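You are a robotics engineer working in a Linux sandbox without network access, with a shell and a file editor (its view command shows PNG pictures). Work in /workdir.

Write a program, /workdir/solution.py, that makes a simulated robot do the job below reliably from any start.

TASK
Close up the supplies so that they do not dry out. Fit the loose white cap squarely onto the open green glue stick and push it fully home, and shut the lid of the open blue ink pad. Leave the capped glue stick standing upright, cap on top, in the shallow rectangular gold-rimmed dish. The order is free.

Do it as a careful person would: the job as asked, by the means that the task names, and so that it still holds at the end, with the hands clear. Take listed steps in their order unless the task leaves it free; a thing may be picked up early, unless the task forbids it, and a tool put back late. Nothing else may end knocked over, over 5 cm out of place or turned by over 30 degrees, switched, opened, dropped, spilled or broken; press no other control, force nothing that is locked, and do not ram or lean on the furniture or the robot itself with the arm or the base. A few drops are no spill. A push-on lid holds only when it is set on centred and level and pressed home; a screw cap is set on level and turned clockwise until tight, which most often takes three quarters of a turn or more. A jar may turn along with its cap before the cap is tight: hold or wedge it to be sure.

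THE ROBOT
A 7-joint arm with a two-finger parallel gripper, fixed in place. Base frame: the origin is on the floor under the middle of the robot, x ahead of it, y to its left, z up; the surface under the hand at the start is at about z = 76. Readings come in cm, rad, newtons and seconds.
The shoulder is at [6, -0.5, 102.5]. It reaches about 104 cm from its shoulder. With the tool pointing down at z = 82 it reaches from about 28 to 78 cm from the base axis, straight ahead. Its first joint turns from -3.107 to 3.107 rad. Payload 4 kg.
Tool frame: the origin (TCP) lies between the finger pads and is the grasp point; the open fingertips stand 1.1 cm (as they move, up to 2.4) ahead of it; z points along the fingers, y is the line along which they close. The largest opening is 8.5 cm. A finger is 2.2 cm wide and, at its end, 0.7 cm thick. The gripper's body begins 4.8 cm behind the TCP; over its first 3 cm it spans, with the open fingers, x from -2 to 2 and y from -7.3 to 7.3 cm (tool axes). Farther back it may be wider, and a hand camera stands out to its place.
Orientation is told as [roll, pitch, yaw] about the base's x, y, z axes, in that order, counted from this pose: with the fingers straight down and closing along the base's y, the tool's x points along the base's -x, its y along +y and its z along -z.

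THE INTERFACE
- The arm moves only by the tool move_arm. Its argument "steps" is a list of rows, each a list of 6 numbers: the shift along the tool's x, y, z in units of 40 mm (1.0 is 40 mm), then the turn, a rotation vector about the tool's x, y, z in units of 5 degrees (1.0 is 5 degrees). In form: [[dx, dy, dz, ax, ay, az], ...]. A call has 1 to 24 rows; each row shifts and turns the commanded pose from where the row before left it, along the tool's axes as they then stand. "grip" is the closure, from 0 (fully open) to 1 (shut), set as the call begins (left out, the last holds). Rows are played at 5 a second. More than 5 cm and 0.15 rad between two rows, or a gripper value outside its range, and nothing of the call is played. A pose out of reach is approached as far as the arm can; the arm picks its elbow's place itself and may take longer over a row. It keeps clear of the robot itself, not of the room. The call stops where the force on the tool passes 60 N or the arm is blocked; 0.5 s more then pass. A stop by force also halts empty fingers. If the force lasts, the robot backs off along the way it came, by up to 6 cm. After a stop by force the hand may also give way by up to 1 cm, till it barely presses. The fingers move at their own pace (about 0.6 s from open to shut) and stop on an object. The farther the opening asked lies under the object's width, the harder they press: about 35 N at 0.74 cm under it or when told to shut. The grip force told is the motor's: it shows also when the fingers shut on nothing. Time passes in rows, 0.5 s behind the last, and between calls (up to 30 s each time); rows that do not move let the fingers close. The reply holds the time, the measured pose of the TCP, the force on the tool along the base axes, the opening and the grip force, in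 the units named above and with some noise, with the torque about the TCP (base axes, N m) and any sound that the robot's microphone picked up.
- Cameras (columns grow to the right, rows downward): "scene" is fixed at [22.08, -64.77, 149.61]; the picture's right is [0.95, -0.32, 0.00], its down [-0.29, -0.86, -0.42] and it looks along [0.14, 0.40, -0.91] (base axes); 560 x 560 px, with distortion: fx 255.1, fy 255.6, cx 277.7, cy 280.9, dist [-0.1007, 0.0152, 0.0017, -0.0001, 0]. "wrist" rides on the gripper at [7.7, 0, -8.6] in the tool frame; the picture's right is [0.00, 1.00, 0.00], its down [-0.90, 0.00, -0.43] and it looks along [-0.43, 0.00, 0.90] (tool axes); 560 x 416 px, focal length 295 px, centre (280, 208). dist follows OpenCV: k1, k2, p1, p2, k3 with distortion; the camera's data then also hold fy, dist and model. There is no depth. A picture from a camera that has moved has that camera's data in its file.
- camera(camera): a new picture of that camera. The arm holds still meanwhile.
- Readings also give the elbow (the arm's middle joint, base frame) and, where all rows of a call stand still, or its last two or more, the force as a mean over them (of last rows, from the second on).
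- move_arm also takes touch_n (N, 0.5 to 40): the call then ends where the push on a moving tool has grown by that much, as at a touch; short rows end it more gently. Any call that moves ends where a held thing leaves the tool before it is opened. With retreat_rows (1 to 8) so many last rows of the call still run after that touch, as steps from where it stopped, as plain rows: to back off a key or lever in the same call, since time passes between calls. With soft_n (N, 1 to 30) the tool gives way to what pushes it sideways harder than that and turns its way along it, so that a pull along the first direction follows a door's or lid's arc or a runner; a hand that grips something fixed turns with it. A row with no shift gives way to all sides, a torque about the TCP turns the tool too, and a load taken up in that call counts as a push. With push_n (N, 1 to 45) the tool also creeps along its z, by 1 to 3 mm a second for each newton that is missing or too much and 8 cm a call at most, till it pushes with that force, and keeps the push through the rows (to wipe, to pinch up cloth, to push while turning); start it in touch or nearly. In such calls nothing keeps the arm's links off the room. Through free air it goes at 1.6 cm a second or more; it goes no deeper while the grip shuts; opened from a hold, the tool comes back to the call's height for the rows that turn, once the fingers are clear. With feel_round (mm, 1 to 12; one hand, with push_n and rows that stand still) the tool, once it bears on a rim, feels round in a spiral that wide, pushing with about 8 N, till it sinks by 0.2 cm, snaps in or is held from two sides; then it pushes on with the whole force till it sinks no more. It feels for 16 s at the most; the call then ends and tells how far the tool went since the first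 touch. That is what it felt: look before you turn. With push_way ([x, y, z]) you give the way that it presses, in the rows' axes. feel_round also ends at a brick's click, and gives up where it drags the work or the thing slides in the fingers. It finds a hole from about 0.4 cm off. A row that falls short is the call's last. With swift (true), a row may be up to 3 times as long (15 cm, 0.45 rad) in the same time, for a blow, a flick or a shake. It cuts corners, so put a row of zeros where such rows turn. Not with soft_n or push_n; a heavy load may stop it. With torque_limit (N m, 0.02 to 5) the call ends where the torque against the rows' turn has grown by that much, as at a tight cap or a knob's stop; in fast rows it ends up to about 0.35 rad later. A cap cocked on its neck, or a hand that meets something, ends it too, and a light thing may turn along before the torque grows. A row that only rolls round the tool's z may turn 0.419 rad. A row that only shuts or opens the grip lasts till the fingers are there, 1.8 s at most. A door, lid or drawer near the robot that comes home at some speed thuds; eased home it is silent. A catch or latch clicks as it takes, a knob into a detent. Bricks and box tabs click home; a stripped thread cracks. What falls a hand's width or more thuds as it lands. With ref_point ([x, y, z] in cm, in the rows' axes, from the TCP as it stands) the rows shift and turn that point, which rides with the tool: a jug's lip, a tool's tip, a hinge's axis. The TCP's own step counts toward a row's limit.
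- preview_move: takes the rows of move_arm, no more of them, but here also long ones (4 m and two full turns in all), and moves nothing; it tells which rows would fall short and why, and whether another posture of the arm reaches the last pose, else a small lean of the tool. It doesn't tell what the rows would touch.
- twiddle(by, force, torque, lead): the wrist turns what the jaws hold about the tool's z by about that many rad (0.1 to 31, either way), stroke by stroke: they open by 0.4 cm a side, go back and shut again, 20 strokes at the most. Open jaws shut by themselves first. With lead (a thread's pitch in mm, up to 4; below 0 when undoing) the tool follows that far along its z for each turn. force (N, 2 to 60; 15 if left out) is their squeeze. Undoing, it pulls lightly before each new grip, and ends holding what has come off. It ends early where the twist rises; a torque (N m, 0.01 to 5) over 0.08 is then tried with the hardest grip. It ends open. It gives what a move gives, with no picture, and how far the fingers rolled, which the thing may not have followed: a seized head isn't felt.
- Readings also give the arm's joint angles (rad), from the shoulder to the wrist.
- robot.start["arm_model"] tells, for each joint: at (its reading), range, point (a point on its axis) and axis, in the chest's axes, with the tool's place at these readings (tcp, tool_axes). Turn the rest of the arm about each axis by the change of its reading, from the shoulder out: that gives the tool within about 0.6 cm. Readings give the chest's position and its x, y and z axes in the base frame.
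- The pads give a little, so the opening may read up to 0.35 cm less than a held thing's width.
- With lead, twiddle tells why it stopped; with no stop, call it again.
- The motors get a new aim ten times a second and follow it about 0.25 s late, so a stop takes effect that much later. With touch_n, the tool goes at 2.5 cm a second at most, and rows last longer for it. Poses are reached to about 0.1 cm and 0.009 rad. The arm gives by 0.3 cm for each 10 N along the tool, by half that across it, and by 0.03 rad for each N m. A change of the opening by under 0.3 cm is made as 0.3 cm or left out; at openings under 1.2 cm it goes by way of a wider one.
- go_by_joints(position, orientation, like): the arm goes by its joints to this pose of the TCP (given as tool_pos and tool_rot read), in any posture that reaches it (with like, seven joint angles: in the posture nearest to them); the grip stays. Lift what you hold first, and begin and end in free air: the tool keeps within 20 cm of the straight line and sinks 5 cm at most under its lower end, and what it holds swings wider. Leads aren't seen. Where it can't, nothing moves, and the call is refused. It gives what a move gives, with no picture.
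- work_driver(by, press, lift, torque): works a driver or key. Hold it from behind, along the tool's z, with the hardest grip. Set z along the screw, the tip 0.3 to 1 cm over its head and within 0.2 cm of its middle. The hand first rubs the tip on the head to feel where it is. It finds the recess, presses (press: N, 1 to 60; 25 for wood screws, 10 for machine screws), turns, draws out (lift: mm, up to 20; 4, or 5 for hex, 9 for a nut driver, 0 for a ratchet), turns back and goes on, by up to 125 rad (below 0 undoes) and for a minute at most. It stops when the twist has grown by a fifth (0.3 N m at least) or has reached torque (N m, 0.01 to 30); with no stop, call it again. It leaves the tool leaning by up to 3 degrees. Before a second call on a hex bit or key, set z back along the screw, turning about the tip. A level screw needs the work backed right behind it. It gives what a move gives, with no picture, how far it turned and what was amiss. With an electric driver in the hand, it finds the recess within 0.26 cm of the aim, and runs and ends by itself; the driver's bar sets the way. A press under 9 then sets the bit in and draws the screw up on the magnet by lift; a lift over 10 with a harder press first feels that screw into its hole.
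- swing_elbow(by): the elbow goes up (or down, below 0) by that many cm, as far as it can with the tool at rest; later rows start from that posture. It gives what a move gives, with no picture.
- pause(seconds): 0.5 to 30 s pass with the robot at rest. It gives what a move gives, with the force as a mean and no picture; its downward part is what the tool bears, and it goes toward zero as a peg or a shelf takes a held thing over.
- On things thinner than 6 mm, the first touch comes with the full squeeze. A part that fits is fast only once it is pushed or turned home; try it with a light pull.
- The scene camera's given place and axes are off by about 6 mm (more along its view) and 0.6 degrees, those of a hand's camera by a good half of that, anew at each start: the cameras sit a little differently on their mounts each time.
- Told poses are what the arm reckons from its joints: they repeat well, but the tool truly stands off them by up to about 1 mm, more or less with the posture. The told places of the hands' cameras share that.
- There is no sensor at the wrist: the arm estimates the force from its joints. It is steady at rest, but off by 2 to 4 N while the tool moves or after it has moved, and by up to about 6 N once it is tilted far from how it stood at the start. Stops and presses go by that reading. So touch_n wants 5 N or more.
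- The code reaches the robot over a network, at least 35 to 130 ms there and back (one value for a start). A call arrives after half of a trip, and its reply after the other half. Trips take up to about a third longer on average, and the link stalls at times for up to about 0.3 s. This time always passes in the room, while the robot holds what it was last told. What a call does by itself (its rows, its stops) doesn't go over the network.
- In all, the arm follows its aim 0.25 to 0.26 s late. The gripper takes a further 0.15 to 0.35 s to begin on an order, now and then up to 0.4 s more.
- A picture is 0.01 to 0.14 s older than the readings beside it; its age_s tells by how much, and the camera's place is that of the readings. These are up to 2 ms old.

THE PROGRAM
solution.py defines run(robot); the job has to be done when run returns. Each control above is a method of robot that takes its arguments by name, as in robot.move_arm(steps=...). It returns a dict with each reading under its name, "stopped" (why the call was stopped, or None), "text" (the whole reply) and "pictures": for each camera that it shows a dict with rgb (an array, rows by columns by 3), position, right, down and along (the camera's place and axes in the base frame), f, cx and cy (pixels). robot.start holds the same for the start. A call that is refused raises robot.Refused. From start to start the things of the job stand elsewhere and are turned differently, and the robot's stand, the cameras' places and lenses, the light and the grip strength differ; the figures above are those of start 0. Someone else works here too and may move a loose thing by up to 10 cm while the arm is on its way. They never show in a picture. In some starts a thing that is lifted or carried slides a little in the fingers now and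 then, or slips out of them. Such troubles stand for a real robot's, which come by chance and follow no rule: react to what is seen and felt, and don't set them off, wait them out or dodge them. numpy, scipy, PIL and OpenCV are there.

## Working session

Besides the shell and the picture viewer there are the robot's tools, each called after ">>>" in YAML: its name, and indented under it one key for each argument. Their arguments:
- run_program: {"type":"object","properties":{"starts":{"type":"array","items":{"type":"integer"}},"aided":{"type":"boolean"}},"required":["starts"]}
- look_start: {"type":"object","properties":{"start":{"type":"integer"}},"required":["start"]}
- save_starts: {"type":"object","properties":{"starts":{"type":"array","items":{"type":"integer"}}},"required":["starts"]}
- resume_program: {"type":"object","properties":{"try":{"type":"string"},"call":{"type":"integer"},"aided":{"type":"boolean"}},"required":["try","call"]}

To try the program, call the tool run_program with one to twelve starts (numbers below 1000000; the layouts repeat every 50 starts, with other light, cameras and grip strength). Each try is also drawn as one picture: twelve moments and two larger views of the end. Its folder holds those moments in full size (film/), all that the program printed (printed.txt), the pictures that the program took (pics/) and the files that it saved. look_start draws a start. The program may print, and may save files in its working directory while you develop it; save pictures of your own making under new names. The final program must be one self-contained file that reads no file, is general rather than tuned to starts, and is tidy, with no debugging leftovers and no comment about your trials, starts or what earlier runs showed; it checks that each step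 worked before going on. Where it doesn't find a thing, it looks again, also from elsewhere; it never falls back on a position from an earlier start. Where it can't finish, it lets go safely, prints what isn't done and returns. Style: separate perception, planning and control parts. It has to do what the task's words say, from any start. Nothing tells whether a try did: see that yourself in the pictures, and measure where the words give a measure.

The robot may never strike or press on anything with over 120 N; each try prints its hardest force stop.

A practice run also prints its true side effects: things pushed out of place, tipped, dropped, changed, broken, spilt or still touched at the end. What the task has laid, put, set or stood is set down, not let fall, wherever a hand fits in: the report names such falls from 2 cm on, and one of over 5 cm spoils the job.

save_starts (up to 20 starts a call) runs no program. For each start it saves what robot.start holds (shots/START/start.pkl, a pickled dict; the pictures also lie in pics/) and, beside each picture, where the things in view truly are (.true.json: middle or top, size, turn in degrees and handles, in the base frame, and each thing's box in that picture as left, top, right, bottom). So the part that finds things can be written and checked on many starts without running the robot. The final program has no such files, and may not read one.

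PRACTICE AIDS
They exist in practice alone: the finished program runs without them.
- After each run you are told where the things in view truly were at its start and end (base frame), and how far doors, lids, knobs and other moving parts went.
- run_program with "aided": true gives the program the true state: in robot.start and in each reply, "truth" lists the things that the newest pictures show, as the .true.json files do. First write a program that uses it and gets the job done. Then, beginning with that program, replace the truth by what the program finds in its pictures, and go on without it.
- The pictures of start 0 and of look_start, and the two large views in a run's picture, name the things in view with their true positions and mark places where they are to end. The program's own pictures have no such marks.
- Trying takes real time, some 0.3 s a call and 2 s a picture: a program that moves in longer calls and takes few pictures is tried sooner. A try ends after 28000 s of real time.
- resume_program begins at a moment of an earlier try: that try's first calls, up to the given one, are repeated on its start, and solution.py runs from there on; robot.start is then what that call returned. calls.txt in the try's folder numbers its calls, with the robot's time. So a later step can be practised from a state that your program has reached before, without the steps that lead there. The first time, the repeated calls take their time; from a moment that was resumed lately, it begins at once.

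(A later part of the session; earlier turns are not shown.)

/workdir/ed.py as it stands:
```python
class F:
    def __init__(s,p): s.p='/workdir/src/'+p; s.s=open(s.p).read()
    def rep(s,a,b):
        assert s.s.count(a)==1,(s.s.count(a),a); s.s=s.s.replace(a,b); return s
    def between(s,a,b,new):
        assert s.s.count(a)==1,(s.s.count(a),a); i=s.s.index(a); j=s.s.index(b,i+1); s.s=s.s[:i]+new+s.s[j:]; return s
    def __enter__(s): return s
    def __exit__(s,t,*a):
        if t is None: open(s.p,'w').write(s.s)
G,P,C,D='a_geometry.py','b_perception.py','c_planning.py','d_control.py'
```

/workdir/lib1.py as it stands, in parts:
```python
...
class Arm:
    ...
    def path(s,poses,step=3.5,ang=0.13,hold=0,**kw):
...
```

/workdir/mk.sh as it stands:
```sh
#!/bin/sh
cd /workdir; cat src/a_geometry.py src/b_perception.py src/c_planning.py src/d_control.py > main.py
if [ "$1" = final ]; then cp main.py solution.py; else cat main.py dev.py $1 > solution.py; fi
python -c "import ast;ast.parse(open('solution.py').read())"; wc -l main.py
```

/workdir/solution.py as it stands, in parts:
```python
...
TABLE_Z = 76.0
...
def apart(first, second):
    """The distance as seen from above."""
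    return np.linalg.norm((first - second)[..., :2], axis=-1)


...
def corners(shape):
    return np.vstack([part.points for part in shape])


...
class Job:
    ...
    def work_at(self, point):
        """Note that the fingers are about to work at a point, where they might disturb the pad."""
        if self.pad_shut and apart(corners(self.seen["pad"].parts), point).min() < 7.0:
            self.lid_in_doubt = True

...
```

>>> run_program:
  starts: [500,511,515,521,525,541,502,507,513,523,538,548]

```text
start 500: the program ran to its end; ended at 261 s after 115 calls; force stops 0; side effects: none; picture: runs/045_start500/film.png
truly, at the start (base frame, cm): glue stick middle [65.4, -24.7, 80.1], turned -111.0 degrees; blue ink pad lid middle [64.6, -41.5, 80.5], turned to 110.1 degrees (shut 0.0, open 150.0); gold-rimmed dish middle [35.2, -85.9, 77.1], turned 135.0 degrees; white chipboard tag middle [26.9, -35.4, 76.1], turned 126.0 degrees; memories stamp middle [19.1, -44.5, 77.5], turned 130.0 degrees; brown chipboard tag middle [33.9, -42.4, 76.1], turned 142.0 degrees; hello stamp middle [26.2, -51.6, 77.5], turned 139.0 degrees; crepe glue eraser middle [12.7, -33.9, 76.5], turned 147.0 degrees; red marker cap middle [44.2, -47.0, 76.8], turned 121.0 degrees; red ink pad lid middle [6.5, -48.7, 77.6], turned to -0.0 degrees (shut 0.0, open 150.0); pencil middle [33.9, -59.4, 76.4], turned -137.0 degrees; red marker middle [48.8, -44.4, 76.8], turned 121.0 degrees; glue stick cap middle [55.9, -30.4, 77.3], turned 135.0 degrees; gold button middle [46.8, -59.0, 76.8], turned -106.0 degrees; clear charm box middle [50.0, -59.1, 77.6], turned 123.0 degrees; gold button middle [52.7, -57.7, 77.4], turned -38.0 degrees
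truly, at the end (base frame, cm): glue stick middle [33.8, -86.6, 80.8], turned -161.0 degrees; blue ink pad lid middle [68.7, -37.4, 77.6], turned to -0.0 degrees (shut 0.0, open 150.0); gold-rimmed dish middle [35.2, -85.9, 77.1], turned 135.0 degrees; ball-tipped scoring stylus middle [22.0, -72.9, 76.4], turned 23.0 degrees; glue stick cap middle [33.8, -86.6, 84.6], turned 93.0 degrees; pencil middle [33.9, -59.4, 76.4], turned -137.0 degrees; camper card middle [40.4, -75.2, 76.6], its own corners [[46.7, -74.7, 76.5], [41.7, -69.0, 76.7], [34.0, -75.7, 76.5], [39.0, -81.4, 76.4]], 100% lying open; card with little trees middle [40.2, -76.1, 76.5], its own corners [[46.5, -75.2, 76.4], [41.2, -69.8, 76.6], [33.9, -76.9, 76.3], [39.2, -82.4, 76.3]], 100% lying open; peach striped card middle [41.0, -76.6, 76.3], its own corners [[47.3, -75.6, 76.3], [41.8, -70.3, 76.6], [34.7, -77.5, 76.3], [40.1, -82.9, 76.3]], 100% lying open; gold diamond charm middle [35.8, -82.7, 76.8], turned 160.0 degrees; width stop middle [41.8, -80.4, 78.0], slid to 0.0 (shut 0.0, open 9.0); hello stamp middle [26.2, -51.6, 77.5], turned 139.0 degrees; black offcut middle [46.9, -69.0, 76.6], its own corners [[52.3, -67.5, 76.4], [43.8, -64.3, 76.3], [41.4, -70.4, 76.5], [50.0, -73.7, 76.5]], 100% lying open; gold aeroplane middle [38.0, -86.2, 76.8], turned 157.0 degrees; clear charm box middle [50.0, -59.1, 77.6], turned 123.0 degrees; gold button middle [50.0, -59.4, 76.8], turned -123.0 degrees
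truly, parts that move: blue ink pad lid turns from 0 (shut) to 150 (open) degrees: 110.1 at the start, -0 to 110.1 on the way, -0 at the end; red ink pad lid turns from 0 (shut) to 150 (open) degrees: -0 at the start, -0 to -0 on the way, -0 at the end; trimmer rail turns from 0 (shut) to 100 (open) degrees: -0 at the start, -0 to -0 on the way, -0 at the end; width stop slides from 0 (shut) to 90 (open) mm: 0 at the start, 0 to 0 on the way, 0 at the end
Done.

start 511: the program ran to its end; ended at 268 s after 124 calls; force stops 0; side effects: none; picture: runs/045_start511/film.png
truly, at the start (base frame, cm): glue stick middle [48.6, -22.9, 80.1], turned -179.0 degrees; blue ink pad lid middle [61.0, -45.1, 80.5], turned to 110.1 degrees (shut 0.0, open 150.0); gold-rimmed dish middle [29.8, -92.4, 77.1], turned 140.0 degrees
truly, at the end (base frame, cm): glue stick middle [28.6, -93.7, 80.8], turned 133.0 degrees; blue ink pad lid middle [65.3, -41.0, 77.6], turned to -0.0 degrees (shut 0.0, open 150.0); gold-rimmed dish middle [29.8, -92.4, 77.1], turned 140.0 degrees; red marker middle [45.2, -47.9, 76.8], turned 121.0 degrees; blue ink pad middle [65.2, -41.1, 76.7], turned 135.0 degrees; red marker cap middle [40.7, -50.6, 76.8], turned 121.0 degrees; brown chipboard tag middle [30.4, -46.0, 76.1], turned 142.0 degrees; gold button middle [48.3, -59.3, 76.8], turned 169.0 degrees; white chipboard tag middle [23.3, -38.9, 76.1], turned 126.0 degrees; gold button middle [48.5, -60.5, 77.1], turned -72.0 degrees; gold button middle [49.1, -61.2, 77.4], turned -38.0 degrees; gold button middle [49.6, -61.0, 76.8], turned 152.0 degrees; gold button middle [47.5, -61.2, 76.8], turned -157.0 degrees; gold button middle [49.6, -62.2, 77.1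], turned -89.0 degrees; gold button middle [50.7, -62.7, 76.8], turned 135.0 degrees; clear charm box middle [46.4, -62.7, 77.6], turned 123.0 degrees
truly, parts that move: blue ink pad lid turns from 0 (shut) to 150 (open) degrees: 110.1 at the start, 0 to 110.1 on the way, -0 at the end; trimmer rail turns from 0 (shut) to 100 (open) degrees: -0 at the start, -0 to -0 on the way, -0 at the end; width stop slides from 0 (shut) to 90 (open) mm: 0 at the start, 0 to 0 on the way, 0 at the end
Done.

start 515: the program ran to its end; ended at 517 s after 217 calls; force stops 0; side effects: none; picture: runs/045_start515/film.png
truly, at the start (base frame, cm): glue stick middle [47.4, -15.1, 80.1], turned 101.0 degrees; blue ink pad lid middle [64.6, -41.5, 80.5], turned to 110.1 degrees (shut 0.0, open 150.0); gold-rimmed dish middle [32.8, -88.5, 77.1], turned -40.0 degrees; white chipboard tag middle [26.9, -35.4, 76.1], turned 126.0 degrees; memories stamp middle [19.1, -44.5, 77.5], turned 130.0 degrees; brown chipboard tag middle [33.9, -42.4, 76.1], turned 142.0 degrees; hello stamp middle [26.2, -51.6, 77.5], turned 139.0 degrees; crepe glue eraser middle [12.7, -33.9, 76.5], turned 147.0 degrees; red marker cap middle [44.2, -47.0, 76.8], turned 121.0 degrees; red ink pad lid middle [6.5, -48.7, 77.6], turned to -0.0 degrees (shut 0.0, open 150.0); red marker middle [48.8, -44.4, 76.8], turned 121.0 degrees; red ink pad middle [6.4, -48.8, 76.7], turned 135.0 degrees; pencil middle [33.9, -59.4, 76.4], turned -137.0 degrees; glue stick cap middle [55.9, -30.4, 77.3], turned 135.0 degrees; gold button middle [46.8, -59.0, 76.8], turned -106.0 degrees; clear charm box middle [50.0, -59.1, 77.6], turned 123.0 degrees
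truly, at the end (base frame, cm): glue stick middle [34.5, -88.1, 80.8], turned 27.0 degrees; blue ink pad lid middle [68.8, -37.4, 77.6], turned to -0.0 degrees (shut 0.0, open 150.0); gold-rimmed dish middle [32.8, -88.5, 77.1], turned -40.0 degrees; red marker middle [48.8, -44.4, 76.8], turned 121.0 degrees; blue ink pad middle [68.7, -37.5, 76.7], turned 135.0 degrees; red marker cap middle [44.2, -47.0, 76.8], turned 121.0 degrees; brown chipboard tag middle [33.9, -42.4, 76.1], turned 142.0 degrees; gold button middle [51.8, -55.8, 76.8], turned 169.0 degrees; white chipboard tag middle [26.9, -35.4, 76.1], turned 126.0 degrees; gold button middle [52.0, -57.0, 77.1], turned -72.0 degrees; gold button middle [52.7, -57.7, 77.4], turned -38.0 degrees; gold button middle [53.1, -57.4, 76.8], turned 152.0 degrees; gold button middle [51.1, -57.6, 76.8], turned -157.0 degrees; gold button middle [53.2, -58.7, 77.1], turned -89.0 degrees; gold button middle [54.2, -59.2, 76.8], turned 135.0 degrees; clear charm box middle [50.0, -59.1, 77.6], turned 123.0 degrees
truly, parts that move: blue ink pad lid turns from 0 (shut) to 150 (open) degrees: 110.1 at the start, -0 to 110.1 on the way, -0 at the end; red ink pad lid turns from 0 (shut) to 150 (open) degrees: -0 at the start, -0 to -0 on the way, -0 at the end; trimmer rail turns from 0 (shut) to 100 (open) degrees: -0 at the start, -0 to -0 on the way, -0 at the end; width stop slides from 0 (shut) to 90 (open) mm: 0 at the start, 0 to 0 on the way, 0 at the end; swing-out ruler turns from 0 (shut) to 90 (open) degrees: 0 at the start, 0 to 0 on the way, 0 at the end
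Setback: what was held has slipped out.
Done.

start 521: the program ran to its end; ended at 280 s after 130 calls; force stops 0; side effects: none; picture: runs/045_start521/film.png
truly, at the start (base frame, cm): glue stick middle [59.0, -44.7, 80.1], turned -39.0 degrees; blue ink pad lid middle [64.6, -48.6, 80.5], turned to 110.1 degrees (shut 0.0, open 150.0); gold-rimmed dish middle [35.2, -93.0, 77.1], turned 135.0 degrees; glue stick cap middle [55.9, -37.5, 77.3], turned 135.0 degrees
truly, at the end (base frame, cm): glue stick middle [33.7, -93.8, 80.8], turned -87.0 degrees; blue ink pad lid middle [68.8, -44.5, 77.6], turned to -0.0 degrees (shut 0.0, open 150.0); gold-rimmed dish middle [35.2, -93.0, 77.1], turned 135.0 degrees; red marker middle [48.8, -51.4, 76.8], turned 121.0 degrees; blue ink pad middle [68.7, -44.6, 76.7], turned 135.0 degrees; red marker cap middle [44.2, -54.1, 76.8], turned 121.0 degrees; brown chipboard tag middle [33.9, -49.5, 76.1], turned 142.0 degrees; gold button middle [51.8, -62.9, 76.8], turned 169.0 degrees; white chipboard tag middle [26.9, -42.4, 76.1], turned 126.0 degrees; gold button middle [52.0, -64.0, 77.1], turned -72.0 degrees; gold button middle [52.7, -64.8, 77.4], turned -38.0 degrees; gold button middle [53.1, -64.5, 76.8], turned 152.0 degrees; gold button middle [51.1, -64.7, 76.8], turned -157.0 degrees; gold button middle [53.2, -65.7, 77.1], turned -89.0 degrees; gold button middle [54.2, -66.2, 76.8], turned 135.0 degrees; clear charm box middle [50.0, -66.2, 77.6], turned 123.0 degrees
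truly, parts that move: blue ink pad lid turns from 0 (shut) to 150 (open) degrees: 110.1 at the start, -0 to 110.1 on the way, -0 at the end; trimmer rail turns from 0 (shut) to 100 (open) degrees: -0 at the start, -0 to -0 on the way, -0 at the end; width stop slides from 0 (shut) to 90 (open) mm: 0 at the start, 0 to 0 on the way, 0 at the end
Done.

start 525: the program ran to its end; ended at 293 s after 127 calls; force stops 0; side effects: none; picture: runs/045_start525/film.png
truly, at the start (base frame, cm): glue stick middle [55.1, 17.4, 80.1], turned -120.0 degrees; blue ink pad lid middle [75.0, 16.3, 80.5], turned to 110.1 degrees (shut 0.0, open 150.0); gold-rimmed dish middle [85.1, -40.5, 77.1], turned 178.0 degrees; white chipboard tag middle [44.0, -6.0, 76.1], turned 171.0 degrees; brown chipboard tag middle [54.0, -6.0, 76.1], turned -173.0 degrees; memories stamp middle [45.0, -18.0, 77.5], turned 175.0 degrees; crepe glue eraser middle [33.0, -15.0, 76.5], turned -168.0 degrees; hello stamp middle [55.0, -18.0, 77.5], turned -176.0 degrees; red marker cap middle [64.5, -2.0, 76.8], turned 166.0 degrees; red marker middle [65.9, 3.1, 76.8], turned 166.0 degrees; glue stick cap middle [61.0, 18.0, 77.3], turned 180.0 degrees; pencil middle [66.0, -18.0, 76.4], turned -92.0 degrees; red ink pad lid middle [39.0, -29.9, 77.6], turned to -0.0 degrees (shut 0.0, open 150.0); red ink pad middle [39.0, -30.0, 76.7], turned 180.0 degrees; gold button middle [74.8, -8.7, 76.8], turned -61.0 degrees; gold button middle [76.1, -2.8, 76.8], turned -146.0 degrees
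truly, at the end (base frame, cm): glue stick middle [85.3, -42.3, 80.8], turned -152.0 degrees; blue ink pad lid middle [75.1, 22.1, 77.6], turned to -0.0 degrees (shut 0.0, open 150.0); gold-rimmed dish middle [85.1, -40.5, 77.1], turned 178.0 degrees; red marker middle [65.9, 3.1, 76.8], turned 166.0 degrees; blue ink pad middle [75.1, 22.0, 76.7], turned 180.0 degrees; red marker cap middle [64.5, -2.0, 76.8], turned 166.0 degrees; brown chipboard tag middle [54.0, -6.0, 76.1], turned -173.0 degrees; gold button middle [76.1, -2.8, 76.8], turned -146.0 degrees; white chipboard tag middle [44.0, -6.0, 76.1], turned 171.0 degrees; gold button middle [77.1, -3.5, 77.1], turned -27.0 degrees; gold button middle [78.1, -3.6, 77.4], turned 7.0 degrees; gold button middle [78.2, -3.1, 76.8], turned -163.0 degrees; gold button middle [76.9, -4.7, 76.8], turned -112.0 degrees; gold button middle [79.1, -3.9, 77.1], turned -44.0 degrees; clear charm box middle [77.2, -6.5, 77.6], turned 168.0 degrees; gold button middle [80.2, -3.6, 76.8], turned 180.0 degrees
truly, parts that move: blue ink pad lid turns from 0 (shut) to 150 (open) degrees: 110.1 at the start, -0 to 110.1 on the way, -0 at the end; red ink pad lid turns from 0 (shut) to 150 (open) degrees: -0 at the start, -0 to -0 on the way, -0 at the end; spray cleaner trigger turns from 0 (shut) to 20 (open) degrees: -0 at the start, -0 to -0 on the way, -0 at the end; daylight lamp switch rocker turns from -7 (shut) to 7 (open) degrees: 7 at the start, 7 to 7 on the way, 7 at the end; top left embellishment cabinet drawer slides from 0 (shut) to 125 (open) mm: 0 at the start, 0 to 0 on the way, 0 at the end; middle left embellishment cabinet drawer slides from 0 (shut) to 125 (open) mm: 0 at the start, 0 to 0 on the way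, 0 at the end; bottom left embellishment cabinet drawer slides from 0 (shut) to 125 (open) mm: 0 at the start, 0 to 0 on the way, 0 at the end; top middle embellishment cabinet drawer slides from 0 (shut) to 125 (open) mm: 0 at the start, 0 to 0 on the way, 0 at the end
Done.

start 541: the program ran to its end; ended at 293 s after 135 calls; force stops 0; side effects: none; picture: runs/045_start541/film.png
truly, at the start (base frame, cm): glue stick middle [72.3, -29.2, 80.1], turned -67.0 degrees; blue ink pad lid middle [64.6, -41.5, 80.5], turned to 110.1 degrees (shut 0.0, open 150.0); gold-rimmed dish middle [35.2, -85.9, 77.1], turned 135.0 degrees
truly, at the end (base frame, cm): glue stick middle [33.8, -86.7, 80.8], turned -145.0 degrees; blue ink pad lid middle [68.8, -37.4, 77.6], turned to -0.0 degrees (shut 0.0, open 150.0); gold-rimmed dish middle [35.2, -85.9, 77.1], turned 135.0 degrees; red marker middle [48.8, -44.4, 76.8], turned 121.0 degrees; blue ink pad middle [68.7, -37.5, 76.7], turned 135.0 degrees; red marker cap middle [44.2, -47.0, 76.8], turned 121.0 degrees; brown chipboard tag middle [33.9, -42.4, 76.1], turned 142.0 degrees; gold button middle [51.8, -55.8, 76.8], turned 169.0 degrees; white chipboard tag middle [26.9, -35.4, 76.1], turned 126.0 degrees; gold button middle [52.0, -57.0, 77.1], turned -72.0 degrees; gold button middle [52.7, -57.7, 77.4], turned -38.0 degrees; gold button middle [53.1, -57.4, 76.8], turned 152.0 degrees; gold button middle [51.1, -57.6, 76.8], turned -157.0 degrees; gold button middle [53.2, -58.7, 77.1], turned -89.0 degrees; gold button middle [54.2, -59.2, 76.8], turned 135.0 degrees; clear charm box middle [50.0, -59.1, 77.6], turned 123.0 degrees
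truly, parts that move: blue ink pad lid turns from 0 (shut) to 150 (open) degrees: 110.1 at the start, -0 to 110.1 on the way, -0 at the end; red ink pad lid turns from 0 (shut) to 150 (open) degrees: -0 at the start, -0 to -0 on the way, -0 at the end; trimmer rail turns from 0 (shut) to 100 (open) degrees: -0 at the start, -0 to -0 on the way, -0 at the end; width stop slides from 0 (shut) to 90 (open) mm: 0 at the start, 0 to 0 on the way, 0 at the end
Done.

start 502: the program ran to its end; ended at 278 s after 123 calls; force stops 0; side effects: none; picture: runs/045_start502/film.png
truly, at the start (base frame, cm): glue stick middle [57.4, 12.3, 80.1], turned -67.0 degrees; blue ink pad lid middle [75.0, 16.3, 80.5], turned to 110.1 degrees (shut 0.0, open 150.0); gold-rimmed dish middle [85.7, -35.9, 77.1], turned 180.0 degrees; white chipboard tag middle [44.0, -6.0, 76.1], turned 171.0 degrees; glue stick cap middle [61.0, 18.0, 77.3], turned 180.0 degrees; brown chipboard tag middle [54.0, -6.0, 76.1], turned -173.0 degrees; red marker middle [65.9, 3.1, 76.8], turned 166.0 degrees; red marker cap middle [64.5, -2.0, 76.8], turned 166.0 degrees; memories stamp middle [45.0, -18.0, 77.5], turned 175.0 degrees; crepe glue eraser middle [33.0, -15.0, 76.5], turned -168.0 degrees; hello stamp middle [55.0, -18.0, 77.5], turned -176.0 degrees
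truly, at the end (base frame, cm): blue ink pad lid middle [75.2, 22.2, 77.6], turned to -0.0 degrees (shut 0.0, open 150.0); red marker middle [65.9, 3.1, 76.8], turned 166.0 degrees; blue ink pad middle [75.2, 22.0, 76.7], turned 180.0 degrees; red marker cap middle [64.5, -2.0, 76.8], turned 166.0 degrees; brown chipboard tag middle [54.0, -6.0, 76.1], turned -173.0 degrees; gold button middle [76.1, -2.8, 76.8], turned -146.0 degrees; white chipboard tag middle [44.0, -6.0, 76.1], turned 171.0 degrees; gold button middle [77.1, -3.5, 77.1], turned -27.0 degrees; gold button middle [78.1, -3.6, 77.4], turned 7.0 degrees; gold button middle [78.2, -3.1, 76.8], turned -163.0 degrees; gold button middle [76.9, -4.7, 76.8], turned -112.0 degrees; gold button middle [79.1, -3.9, 77.1], turned -44.0 degrees; clear charm box middle [77.2, -6.5, 77.6], turned 168.0 degrees; gold button middle [80.2, -3.6, 76.8], turned 180.0 degrees; gold button middle [78.9, -5.1, 76.8], turned -129.0 degrees; gold button middle [77.3, -6.7, 76.8], turned -78.0 degrees
truly, parts that move: blue ink pad lid turns from 0 (shut) to 150 (open) degrees: 110.1 at the start, -0 to 110.1 on the way, -0 at the end; red ink pad lid turns from 0 (shut) to 150 (open) degrees: -0 at the start, -0 to -0 on the way, -0 at the end; spray cleaner trigger turns from 0 (shut) to 20 (open) degrees: -0 at the start, -0 to -0 on the way, -0 at the end; daylight lamp switch rocker turns from -7 (shut) to 7 (open) degrees: 7 at the start, 7 to 7 on the way, 7 at the end; top left embellishment cabinet drawer slides from 0 (shut) to 125 (open) mm: 0 at the start, 0 to 0 on the way, 0 at the end; bottom left embellishment cabinet drawer slides from 0 (shut) to 125 (open) mm: 0 at the start, 0 to 0 on the way, 0 at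 the end; top middle embellishment cabinet drawer slides from 0 (shut) to 125 (open) mm: 0 at the start, 0 to 0 on the way, 0 at the end; middle middle embellishment cabinet drawer slides from 0 (shut) to 125 (open) mm: 0 at the start, 0 to 0 on the way, 0 at the end
Done.

start 507: the program ran to its end; ended at 290 s after 128 calls; force stops 0; side effects: none; picture: runs/045_start507/film.png
truly, at the start (base frame, cm): glue stick middle [40.3, 6.4, 80.1], turned 109.0 degrees; blue ink pad lid middle [75.0, 16.3, 80.5], turned to 110.1 degrees (shut 0.0, open 150.0); gold-rimmed dish middle [85.7, -35.9, 77.1], turned 180.0 degrees; white chipboard tag middle [44.0, -6.0, 76.1], turned 171.0 degrees; brown chipboard tag middle [54.0, -6.0, 76.1], turned -173.0 degrees; memories stamp middle [45.0, -18.0, 77.5], turned 175.0 degrees; hello stamp middle [55.0, -18.0, 77.5], turned -176.0 degrees; crepe glue eraser middle [33.0, -15.0, 76.5], turned -168.0 degrees; red marker cap middle [64.5, -2.0, 76.8], turned 166.0 degrees; red marker middle [65.9, 3.1, 76.8], turned 166.0 degrees; glue stick cap middle [61.0, 18.0, 77.3], turned 180.0 degrees; pencil middle [66.0, -18.0, 76.4], turned -92.0 degrees; red ink pad lid middle [39.0, -29.9, 77.6], turned to -0.0 degrees (shut 0.0, open 150.0); red ink pad middle [39.0, -30.0, 76.7], turned 180.0 degrees; gold button middle [74.8, -8.7, 76.8], turned -61.0 degrees; gold button middle [76.1, -2.8, 76.8], turned -146.0 degrees
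truly, at the end (base frame, cm): blue ink pad lid middle [75.2, 22.2, 77.6], turned to -0.0 degrees (shut 0.0, open 150.0); gold-rimmed dish middle [85.7, -35.9, 77.1], turned 180.0 degrees; red marker middle [65.9, 3.1, 76.8], turned 166.0 degrees; blue ink pad middle [75.2, 22.0, 76.7], turned 180.0 degrees; red marker cap middle [64.5, -2.0, 76.8], turned 166.0 degrees; brown chipboard tag middle [54.0, -6.0, 76.1], turned -173.0 degrees; gold button middle [76.1, -2.8, 76.8], turned -146.0 degrees; white chipboard tag middle [44.0, -6.0, 76.1], turned 171.0 degrees; gold button middle [77.1, -3.5, 77.1], turned -27.0 degrees; gold button middle [78.1, -3.6, 77.4], turned 7.0 degrees; gold button middle [78.2, -3.1, 76.8], turned -163.0 degrees; gold button middle [76.9, -4.7, 76.8], turned -112.0 degrees; gold button middle [79.1, -3.9, 77.1], turned -44.0 degrees; clear charm box middle [77.2, -6.5, 77.6], turned 168.0 degrees; gold button middle [80.2, -3.6, 76.8], turned 180.0 degrees; gold button middle [78.9, -5.1, 76.8], turned -129.0 degrees
truly, parts that move: blue ink pad lid turns from 0 (shut) to 150 (open) degrees: 110.1 at the start, -0 to 110.1 on the way, -0 at the end; red ink pad lid turns from 0 (shut) to 150 (open) degrees: -0 at the start, -0 to -0 on the way, -0 at the end; spray cleaner trigger turns from 0 (shut) to 20 (open) degrees: -0 at the start, -0 to -0 on the way, -0 at the end; daylight lamp switch rocker turns from -7 (shut) to 7 (open) degrees: 7 at the start, 7 to 7 on the way, 7 at the end; top left embellishment cabinet drawer slides from 0 (shut) to 125 (open) mm: 0 at the start, 0 to 0 on the way, 0 at the end; middle left embellishment cabinet drawer slides from 0 (shut) to 125 (open) mm: 0 at the start, 0 to 0 on the way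, 0 at the end; bottom left embellishment cabinet drawer slides from 0 (shut) to 125 (open) mm: 0 at the start, 0 to 0 on the way, 0 at the end; trimmer rail turns from 0 (shut) to 100 (open) degrees: -0 at the start, -0 to -0 on the way, -0 at the end
Done.

start 513: the program ran to its end; ended at 274 s after 127 calls; force stops 0; side effects: none; picture: runs/045_start513/film.png
truly, at the start (base frame, cm): glue stick middle [59.8, 10.7, 80.1], turned 152.0 degrees; blue ink pad lid middle [75.0, 16.3, 80.5], turned to 110.1 degrees (shut 0.0, open 150.0); gold-rimmed dish middle [85.7, -35.8, 77.1], turned 180.0 degrees; white chipboard tag middle [44.0, -6.0, 76.1], turned 171.0 degrees; memories stamp middle [45.0, -18.0, 77.5], turned 175.0 degrees; brown chipboard tag middle [54.0, -6.0, 76.1], turned -173.0 degrees; hello stamp middle [55.0, -18.0, 77.5], turned -176.0 degrees; crepe glue eraser middle [33.0, -15.0, 76.5], turned -168.0 degrees; red marker cap middle [64.5, -2.0, 76.8], turned 166.0 degrees; red marker middle [65.9, 3.1, 76.8], turned 166.0 degrees; red ink pad lid middle [39.0, -29.9, 77.6], turned to -0.0 degrees (shut 0.0, open 150.0); pencil middle [66.0, -18.0, 76.4], turned -92.0 degrees; red ink pad middle [39.0, -30.0, 76.7], turned -180.0 degrees; glue stick cap middle [61.0, 18.0, 77.3], turned -180.0 degrees; gold button middle [74.8, -8.6, 76.8], turned -61.0 degrees; gold button middle [76.1, -2.8, 76.8], turned -146.0 degrees
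truly, at the end (base frame, cm): blue ink pad lid middle [75.2, 22.2, 77.6], turned to -0.0 degrees (shut 0.0, open 150.0); gold-rimmed dish middle [85.7, -35.8, 77.1], turned 180.0 degrees; red marker middle [65.9, 3.1, 76.8], turned 166.0 degrees; blue ink pad middle [75.2, 22.0, 76.7], turned 180.0 degrees; red marker cap middle [64.5, -2.0, 76.8], turned 166.0 degrees; brown chipboard tag middle [54.0, -6.0, 76.1], turned -173.0 degrees; gold button middle [76.1, -2.8, 76.8], turned -146.0 degrees; gold button middle [77.1, -3.5, 77.1], turned -27.0 degrees; white chipboard tag middle [44.0, -6.0, 76.1], turned 171.0 degrees; gold button middle [78.1, -3.6, 77.4], turned 7.0 degrees; gold button middle [78.2, -3.1, 76.8], turned -163.0 degrees; gold button middle [76.9, -4.6, 76.8], turned -112.0 degrees; gold button middle [79.1, -3.9, 77.1], turned -44.0 degrees; clear charm box middle [77.2, -6.5, 77.6], turned 168.0 degrees; gold button middle [80.2, -3.5, 76.8], turned -180.0 degrees; gold button middle [78.9, -5.0, 76.8], turned -129.0 degrees
truly, parts that move: blue ink pad lid turns from 0 (shut) to 150 (open) degrees: 110.1 at the start, -0 to 110.1 on the way, -0 at the end; red ink pad lid turns from 0 (shut) to 150 (open) degrees: -0 at the start, -0 to -0 on the way, -0 at the end; spray cleaner trigger turns from 0 (shut) to 20 (open) degrees: -0 at the start, -0 to -0 on the way, -0 at the end; daylight lamp switch rocker turns from -7 (shut) to 7 (open) degrees: 7 at the start, 7 to 7 on the way, 7 at the end; middle left embellishment cabinet drawer slides from 0 (shut) to 125 (open) mm: 0 at the start, 0 to 0 on the way, 0 at the end; bottom left embellishment cabinet drawer slides from 0 (shut) to 125 (open) mm: 0 at the start, 0 to 0 on the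 way, 0 at the end; middle middle embellishment cabinet drawer slides from 0 (shut) to 125 (open) mm: 0 at the start, 0 to 0 on the way, 0 at the end; trimmer rail turns from 0 (shut) to 100 (open) degrees: -0 at the start, -0 to -0 on the way, -0 at the end
Done.

start 523: the program ran to its end; ended at 283 s after 126 calls; force stops 0; side effects: none; picture: runs/045_start523/film.png
truly, at the start (base frame, cm): glue stick middle [46.0, -11.5, 80.1], turned -75.0 degrees; blue ink pad lid middle [64.6, -41.5, 80.5], turned to 110.1 degrees (shut 0.0, open 150.0); gold-rimmed dish middle [35.2, -85.9, 77.1], turned 135.0 degrees; memories stamp middle [19.1, -44.5, 77.5], turned 130.0 degrees; hello stamp middle [26.2, -51.6, 77.5], turned 139.0 degrees; crepe glue eraser middle [12.7, -33.9, 76.5], turned 147.0 degrees; red ink pad lid middle [6.5, -48.7, 77.6], turned to -0.0 degrees (shut 0.0, open 150.0); white chipboard tag middle [26.9, -35.4, 76.1], turned 126.0 degrees; red ink pad middle [6.4, -48.8, 76.7], turned 135.0 degrees; brown chipboard tag middle [33.9, -42.4, 76.1], turned 142.0 degrees; pencil middle [33.9, -59.4, 76.4], turned -137.0 degrees; red marker cap middle [44.2, -47.0, 76.8], turned 121.0 degrees; spray cleaner middle [-14.8, -60.1, 89.5], turned -25.0 degrees; ball-tipped scoring stylus middle [22.0, -72.9, 76.4], turned 23.0 degrees; red marker middle [48.8, -44.4, 76.8], turned 121.0 degrees
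truly, at the end (base frame, cm): glue stick middle [33.9, -86.5, 80.8], turned -133.0 degrees; blue ink pad lid middle [68.9, -37.5, 77.6], turned to -0.0 degrees (shut 0.0, open 150.0); gold-rimmed dish middle [35.2, -85.9, 77.1], turned 135.0 degrees; red marker middle [48.8, -44.4, 76.8], turned 121.0 degrees; blue ink pad middle [68.8, -37.6, 76.7], turned 135.0 degrees; red marker cap middle [44.2, -47.0, 76.8], turned 121.0 degrees; brown chipboard tag middle [33.9, -42.4, 76.1], turned 142.0 degrees; white chipboard tag middle [26.9, -35.4, 76.1], turned 126.0 degrees; gold button middle [51.8, -55.8, 76.8], turned 169.0 degrees; gold button middle [52.0, -57.0, 77.1], turned -72.0 degrees; gold button middle [52.7, -57.7, 77.4], turned -38.0 degrees; gold button middle [53.1, -57.4, 76.8], turned 152.0 degrees; gold button middle [51.1, -57.6, 76.8], turned -157.0 degrees; gold button middle [53.2, -58.7, 77.1], turned -89.0 degrees; clear charm box middle [50.0, -59.1, 77.6], turned 123.0 degrees; gold button middle [54.2, -59.2, 76.8], turned 135.0 degrees
truly, parts that move: blue ink pad lid turns from 0 (shut) to 150 (open) degrees: 110.1 at the start, -0 to 110.1 on the way, -0 at the end; red ink pad lid turns from 0 (shut) to 150 (open) degrees: -0 at the start, -0 to -0 on the way, -0 at the end; trimmer rail turns from 0 (shut) to 100 (open) degrees: -0 at the start, -0 to -0 on the way, -0 at the end; width stop slides from 0 (shut) to 90 (open) mm: 0 at the start, 0 to 0 on the way, 0 at the end
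Done.

start 538: the program ran to its end; ended at 264 s after 114 calls; force stops 0; side effects: none; picture: runs/045_start538/film.png
truly, at the start (base frame, cm): glue stick middle [34.5, -32.2, 80.1], turned 171.0 degrees; blue ink pad lid middle [64.6, -41.5, 80.5], turned to 110.1 degrees (shut 0.0, open 150.0); gold-rimmed dish middle [35.2, -85.9, 77.1], turned 135.0 degrees; glue stick cap middle [55.9, -30.4, 77.3], turned 135.0 degrees
truly, at the end (base frame, cm): glue stick middle [33.9, -87.3, 80.8], turned 148.0 degrees; gold-rimmed dish middle [35.2, -85.9, 77.1], turned 135.0 degrees; ball-tipped scoring stylus middle [22.0, -72.9, 76.4], turned 23.0 degrees; pencil middle [33.9, -59.4, 76.4], turned -137.0 degrees; glue stick cap middle [33.9, -87.3, 84.6], turned 96.0 degrees; camper card middle [40.4, -75.2, 76.6], its own corners [[46.7, -74.7, 76.5], [41.7, -69.0, 76.7], [34.0, -75.7, 76.5], [39.0, -81.4, 76.4]], 100% lying open; card with little trees middle [40.2, -76.1, 76.5], its own corners [[46.5, -75.2, 76.4], [41.2, -69.8, 76.6], [33.9, -76.9, 76.3], [39.2, -82.4, 76.3]], 100% lying open; peach striped card middle [41.0, -76.6, 76.3], its own corners [[47.3, -75.6, 76.3], [41.8, -70.3, 76.6], [34.7, -77.5, 76.3], [40.1, -82.9, 76.3]], 100% lying open; gold diamond charm middle [35.8, -82.7, 76.8], turned 160.0 degrees; width stop middle [41.8, -80.4, 78.0], slid to 0.0 (shut 0.0, open 9.0); hello stamp middle [26.2, -51.6, 77.5], turned 139.0 degrees; black offcut middle [46.9, -69.0, 76.6], its own corners [[52.3, -67.5, 76.4], [43.8, -64.3, 76.3], [41.4, -70.4, 76.5], [50.0, -73.7, 76.5]], 100% lying open; gold aeroplane middle [38.0, -86.2, 76.8], turned 157.0 degrees; clear charm box middle [50.0, -59.1, 77.6],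 turned 123.0 degrees; gold button middle [50.0, -59.4, 76.8], turned -123.0 degrees; gold button middle [51.1, -61.1, 76.8], turned -140.0 degrees
truly, parts that move: blue ink pad lid turns from 0 (shut) to 150 (open) degrees: 110.1 at the start, -0 to 110.1 on the way, -0 at the end; red ink pad lid turns from 0 (shut) to 150 (open) degrees: -0 at the start, -0 to -0 on the way, -0 at the end; trimmer rail turns from 0 (shut) to 100 (open) degrees: -0 at the start, -0 to -0 on the way, -0 at the end; width stop slides from 0 (shut) to 90 (open) mm: 0 at the start, 0 to 0 on the way, 0 at the end
Done.

start 548: the program ran to its end; ended at 252 s after 113 calls; force stops 0; side effects: none; picture: runs/045_start548/film.png
truly, at the start (base frame, cm): glue stick middle [40.2, 22.5, 80.1], turned -53.0 degrees; blue ink pad lid middle [75.0, 16.3, 80.5], turned to 110.1 degrees (shut 0.0, open 150.0); gold-rimmed dish middle [85.7, -35.9, 77.1], turned 180.0 degrees; glue stick cap middle [61.0, 18.0, 77.3], turned 180.0 degrees
truly, at the end (base frame, cm): glue stick middle [85.2, -37.3, 80.8], turned -100.0 degrees; blue ink pad lid middle [75.1, 22.1, 77.6], turned to -0.0 degrees (shut 0.0, open 150.0); gold-rimmed dish middle [85.7, -35.9, 77.1], turned 180.0 degrees; ball-tipped scoring stylus middle [67.1, -36.0, 76.4], turned 68.0 degrees; glue stick cap middle [85.2, -37.3, 84.6], turned 159.0 degrees; pencil middle [66.0, -18.0, 76.4], turned -92.0 degrees; camper card middle [81.7, -24.7, 76.6], its own corners [[85.8, -19.8, 76.5], [78.2, -19.3, 76.7], [77.6, -29.5, 76.5], [85.1, -30.0, 76.4]], 100% lying open; card with little trees middle [82.2, -25.4, 76.5], its own corners [[86.1, -20.3, 76.4], [78.5, -20.3, 76.6],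 [78.4, -30.4, 76.3], [86.0, -30.5, 76.3]], 100% lying open; peach striped card middle [83.1, -25.2, 76.3], its own corners [[86.8, -20.0, 76.3], [79.3, -20.1, 76.6], [79.4, -30.3, 76.3], [86.9, -30.2, 76.3]], 100% lying open; gold diamond charm middle [83.8, -33.2, 76.8], turned -155.0 degrees; width stop middle [86.4, -27.3, 78.0], slid to 0.0 (shut 0.0, open 9.0); hello stamp middle [55.0, -18.0, 77.5], turned -176.0 degrees; black offcut middle [81.9, -15.6, 76.6], its own corners [[84.7, -10.7, 76.4], [76.4, -14.5, 76.3], [79.1, -20.5, 76.5], [87.4, -16.8, 76.5]], 100% lying open; gold aeroplane middle [87.8, -34.1, 76.8], turned -158.0 degrees; gold button middle [74.8, -8.7, 76.8], turned -61.0 degrees; bead cup middle [68.0, -53.0, 79.3], turned 180.0 degrees
truly, parts that move: blue ink pad lid turns from 0 (shut) to 150 (open) degrees: 110.1 at the start, -0 to 110.1 on the way, -0 at the end; red ink pad lid turns from 0 (shut) to 150 (open) degrees: -0 at the start, -0 to -0 on the way, -0 at the end; spray cleaner trigger turns from 0 (shut) to 20 (open) degrees: -0 at the start, -0 to -0 on the way, -0 at the end; daylight lamp switch rocker turns from -7 (shut) to 7 (open) degrees: 7 at the start, 7 to 7 on the way, 7 at the end; bottom left embellishment cabinet drawer slides from 0 (shut) to 125 (open) mm: 0 at the start, 0 to 0 on the way, 0 at the end; trimmer rail turns from 0 (shut) to 100 (open) degrees: -0 at the start, -0 to -0 on the way, -0 at the end; width stop slides from 0 (shut) to 90 (open) mm: 0 at the start, 0 to 0 on the way, 0 at the end
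Done.
```

```bash
cd /workdir; cat sheet.py; ls runs/045_start502/film runs/045_start502/pics | tr '\n' ' '
```

```text
import glob,cv2,numpy as np,os,sys
run=sys.argv[1]; a=int(sys.argv[2]) if len(sys.argv)>2 else 0
fs=sorted(glob.glob('runs/%s/pics/*_wrist.png'%run))
ims=[]
for f in fs[a:a+40]:
    im=cv2.resize(cv2.imread(f)[:,70:490],(180,178),interpolation=cv2.INTER_AREA)
    n=int(os.path.basename(f)[:3]); cv2.putText(im,str(n),(3,14),0,.5,(0,255,255),1); ims.append(im)
while len(ims)%8: ims.append(np.zeros_like(ims[0]))
cv2.imwrite('v/sheet.png',np.vstack([np.hstack(ims[i:i+8]) for i in range(0,len(ims),8)])); print(len(fs))
runs/045_start502/film: 00_0s.png 01_14s.png 02_61s.png 03_75s.png 04_98s.png 05_116s.png 06_142s.png 07_158s.png 08_192s.png 09_217s.png 10_259s.png 11_278s.png  runs/045_start502/pics: 000_scene.json 000_scene.png 000_wrist.json 000_wrist.png 006_wrist.json 006_wrist.png 010_wrist.json 010_wrist.png 013_wrist.json 013_wrist.png 017_wrist.json 017_wrist.png 022_wrist.json 022_wrist.png 030_wrist.json 030_wrist.png 041_wrist.json 041_wrist.png 045_wrist.json 045_wrist.png 048_wrist.json 048_wrist.png 053_wrist.json 053_wrist.png 061_wrist.json 061_wrist.png 063_wrist.json 063_wrist.png 070_wrist.json 070_wrist.png 073_wrist.json 073_wrist.png 080_wrist.json 080_wrist.png 085_wrist.json 085_wrist.png 089_wrist.json 089_wrist.png 096_wrist.json 096_wrist.png 103_wrist.json 103_wrist.png 105_wrist.json 105_wrist.png 113_wrist.json 113_wrist.png 118_wrist.json 118_wrist.png 121_wrist.json 121_wrist.png 128_wrist.json 128_wrist.png 133_wrist.json 133_wrist.png 136_wrist.json 136_wrist.png 149_wrist.json 149_wrist.png 
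```

View /workdir/runs/045_start502/film.png

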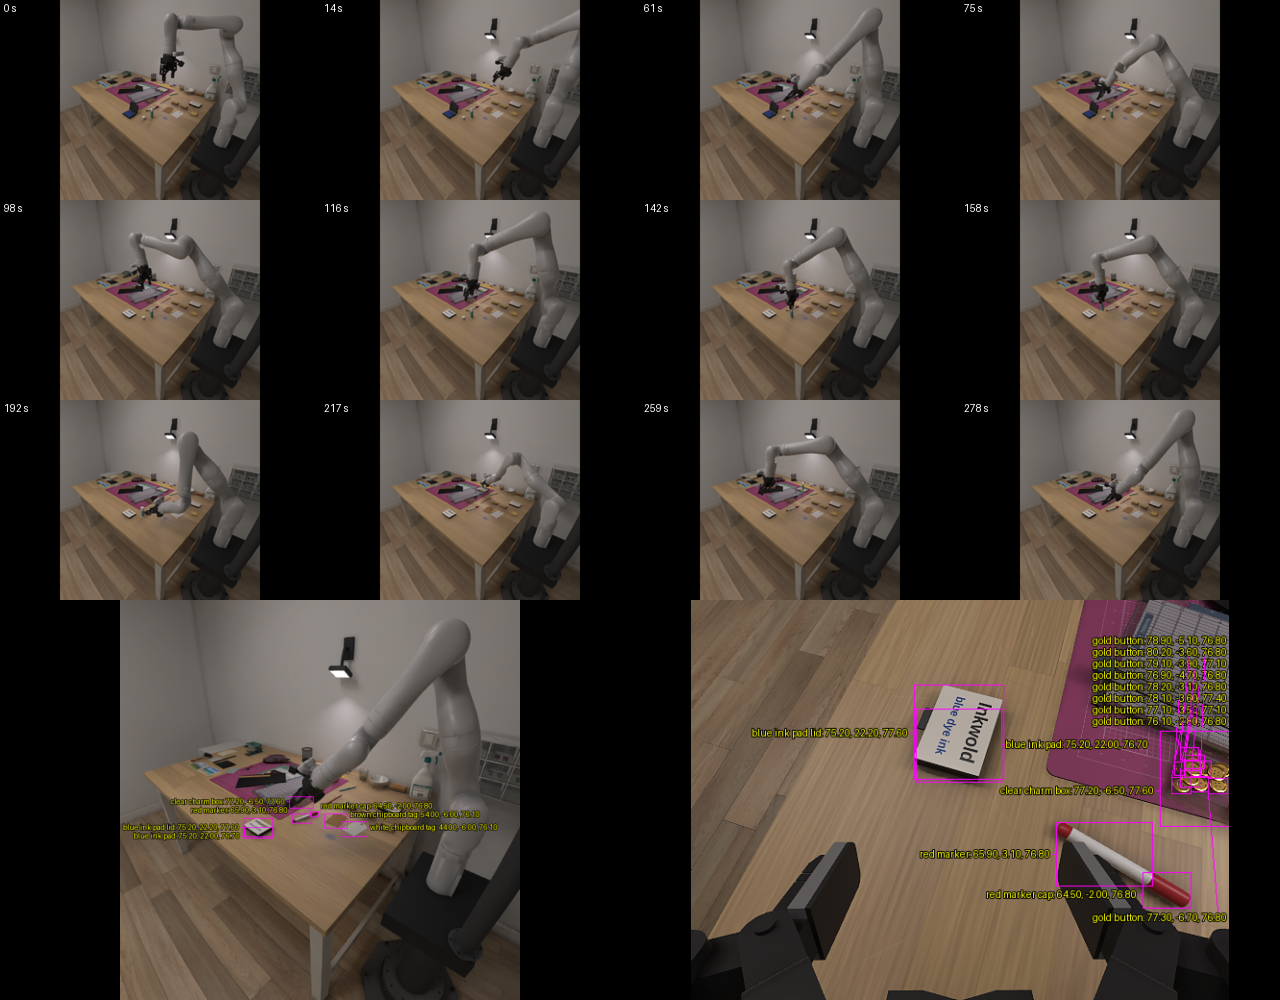

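```bash
cd /workdir; export OMP_NUM_THREADS=1; python - <<'E'
import glob,cv2,numpy as np
row=[]
for k in (502,507,513):
    fs=sorted(glob.glob('runs/045_start%d/pics/*_wrist.png'%k)); a=cv2.imread(fs[-3])[40:300,130:430]
    f=cv2.imread(sorted(glob.glob('runs/045_start%d/film/*.png'%k))[-2]); h,w=f.shape[:2]
    b=cv2.resize(f[int(.36*h):int(.49*h),int(.45*w):int(.60*w)],(300,260),interpolation=cv2.INTER_CUBIC)
    row.append(np.vstack([a,b]))
cv2.imwrite('v/a.png',np.hstack(row))
E
cat > /tmp/e.py <<'E'
import sys; sys.path.insert(0,'/workdir')
from ed import *
with F(D) as f:
    f.rep('''        """Note that the fingers are about to work at a point, where they might disturb the pad."""
        if self.pad_shut and apart(corners(self.seen["pad"].parts), point).min() < 7.0:
''','''        """Note where the fingers are about to work: low beside the pad they might lift its lid."""
        low = point[2] < TABLE_Z + 3.0
        if self.pad_shut and low and apart(corners(self.seen["pad"].parts), point).min() < 7.0:
''')
E
python /tmp/e.py; ./mk.sh final; cp cand_045.py good_045.py; diff cand_045.py solution.py
```

```text
1774 main.py
1425,1426c1425,1427
<         """Note that the fingers are about to work at a point, where they might disturb the pad."""
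<         if self.pad_shut and apart(corners(self.seen["pad"].parts), point).min() < 7.0:
---
>         """Note where the fingers are about to work: low beside the pad they might lift its lid."""
>         low = point[2] < TABLE_Z + 3.0
>         if self.pad_shut and low and apart(corners(self.seen["pad"].parts), point).min() < 7.0:
```

View /workdir/v/a.png

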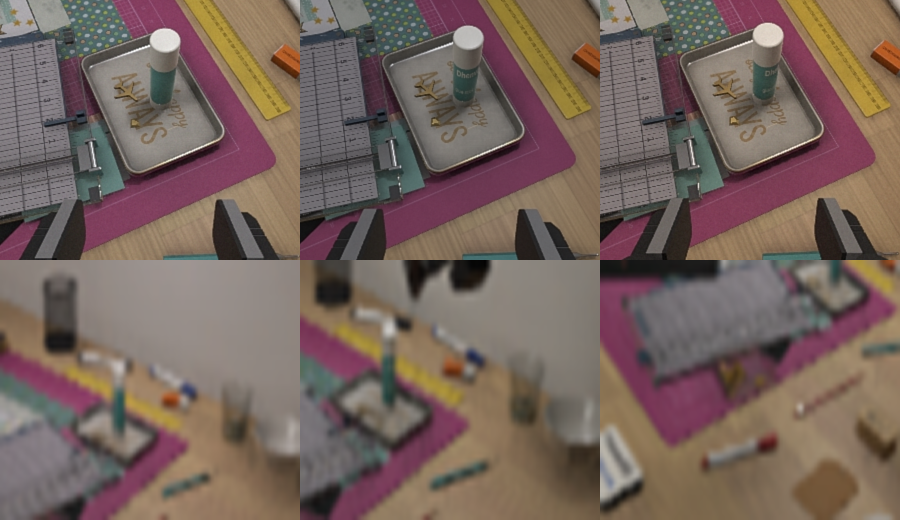

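```bash
cd /workdir && wc -l solution.py && diff solution.py good_045.py; python -m pyflakes solution.py 2>/dev/null; grep -n "open(\|pickle\|imwrite\|truth" solution.py | head
```

```text
1774 solution.py
1425,1427c1425,1426
<         """Note where the fingers are about to work: low beside the pad they might lift its lid."""
<         low = point[2] < TABLE_Z + 3.0
<         if self.pad_shut and low and apart(corners(self.seen["pad"].parts), point).min() < 7.0:
---
>         """Note that the fingers are about to work at a point, where they might disturb the pad."""
>         if self.pad_shut and apart(corners(self.seen["pad"].parts), point).min() < 7.0:
1214:    def open(self, width):
1493:        self.arm.open(HELD_WIDTH + 0.7)
1494:        self.arm.open(GRASP_WIDTH + 0.5)
1537:                self.arm.open(np.clip(self.arm.width, GRASP_WIDTH, FULL_WIDTH))
1669:        self.arm.open(HELD_WIDTH + 0.2)
1671:        self.arm.open(GRASP_WIDTH)
1687:        self.arm.open(FULL_WIDTH)
```

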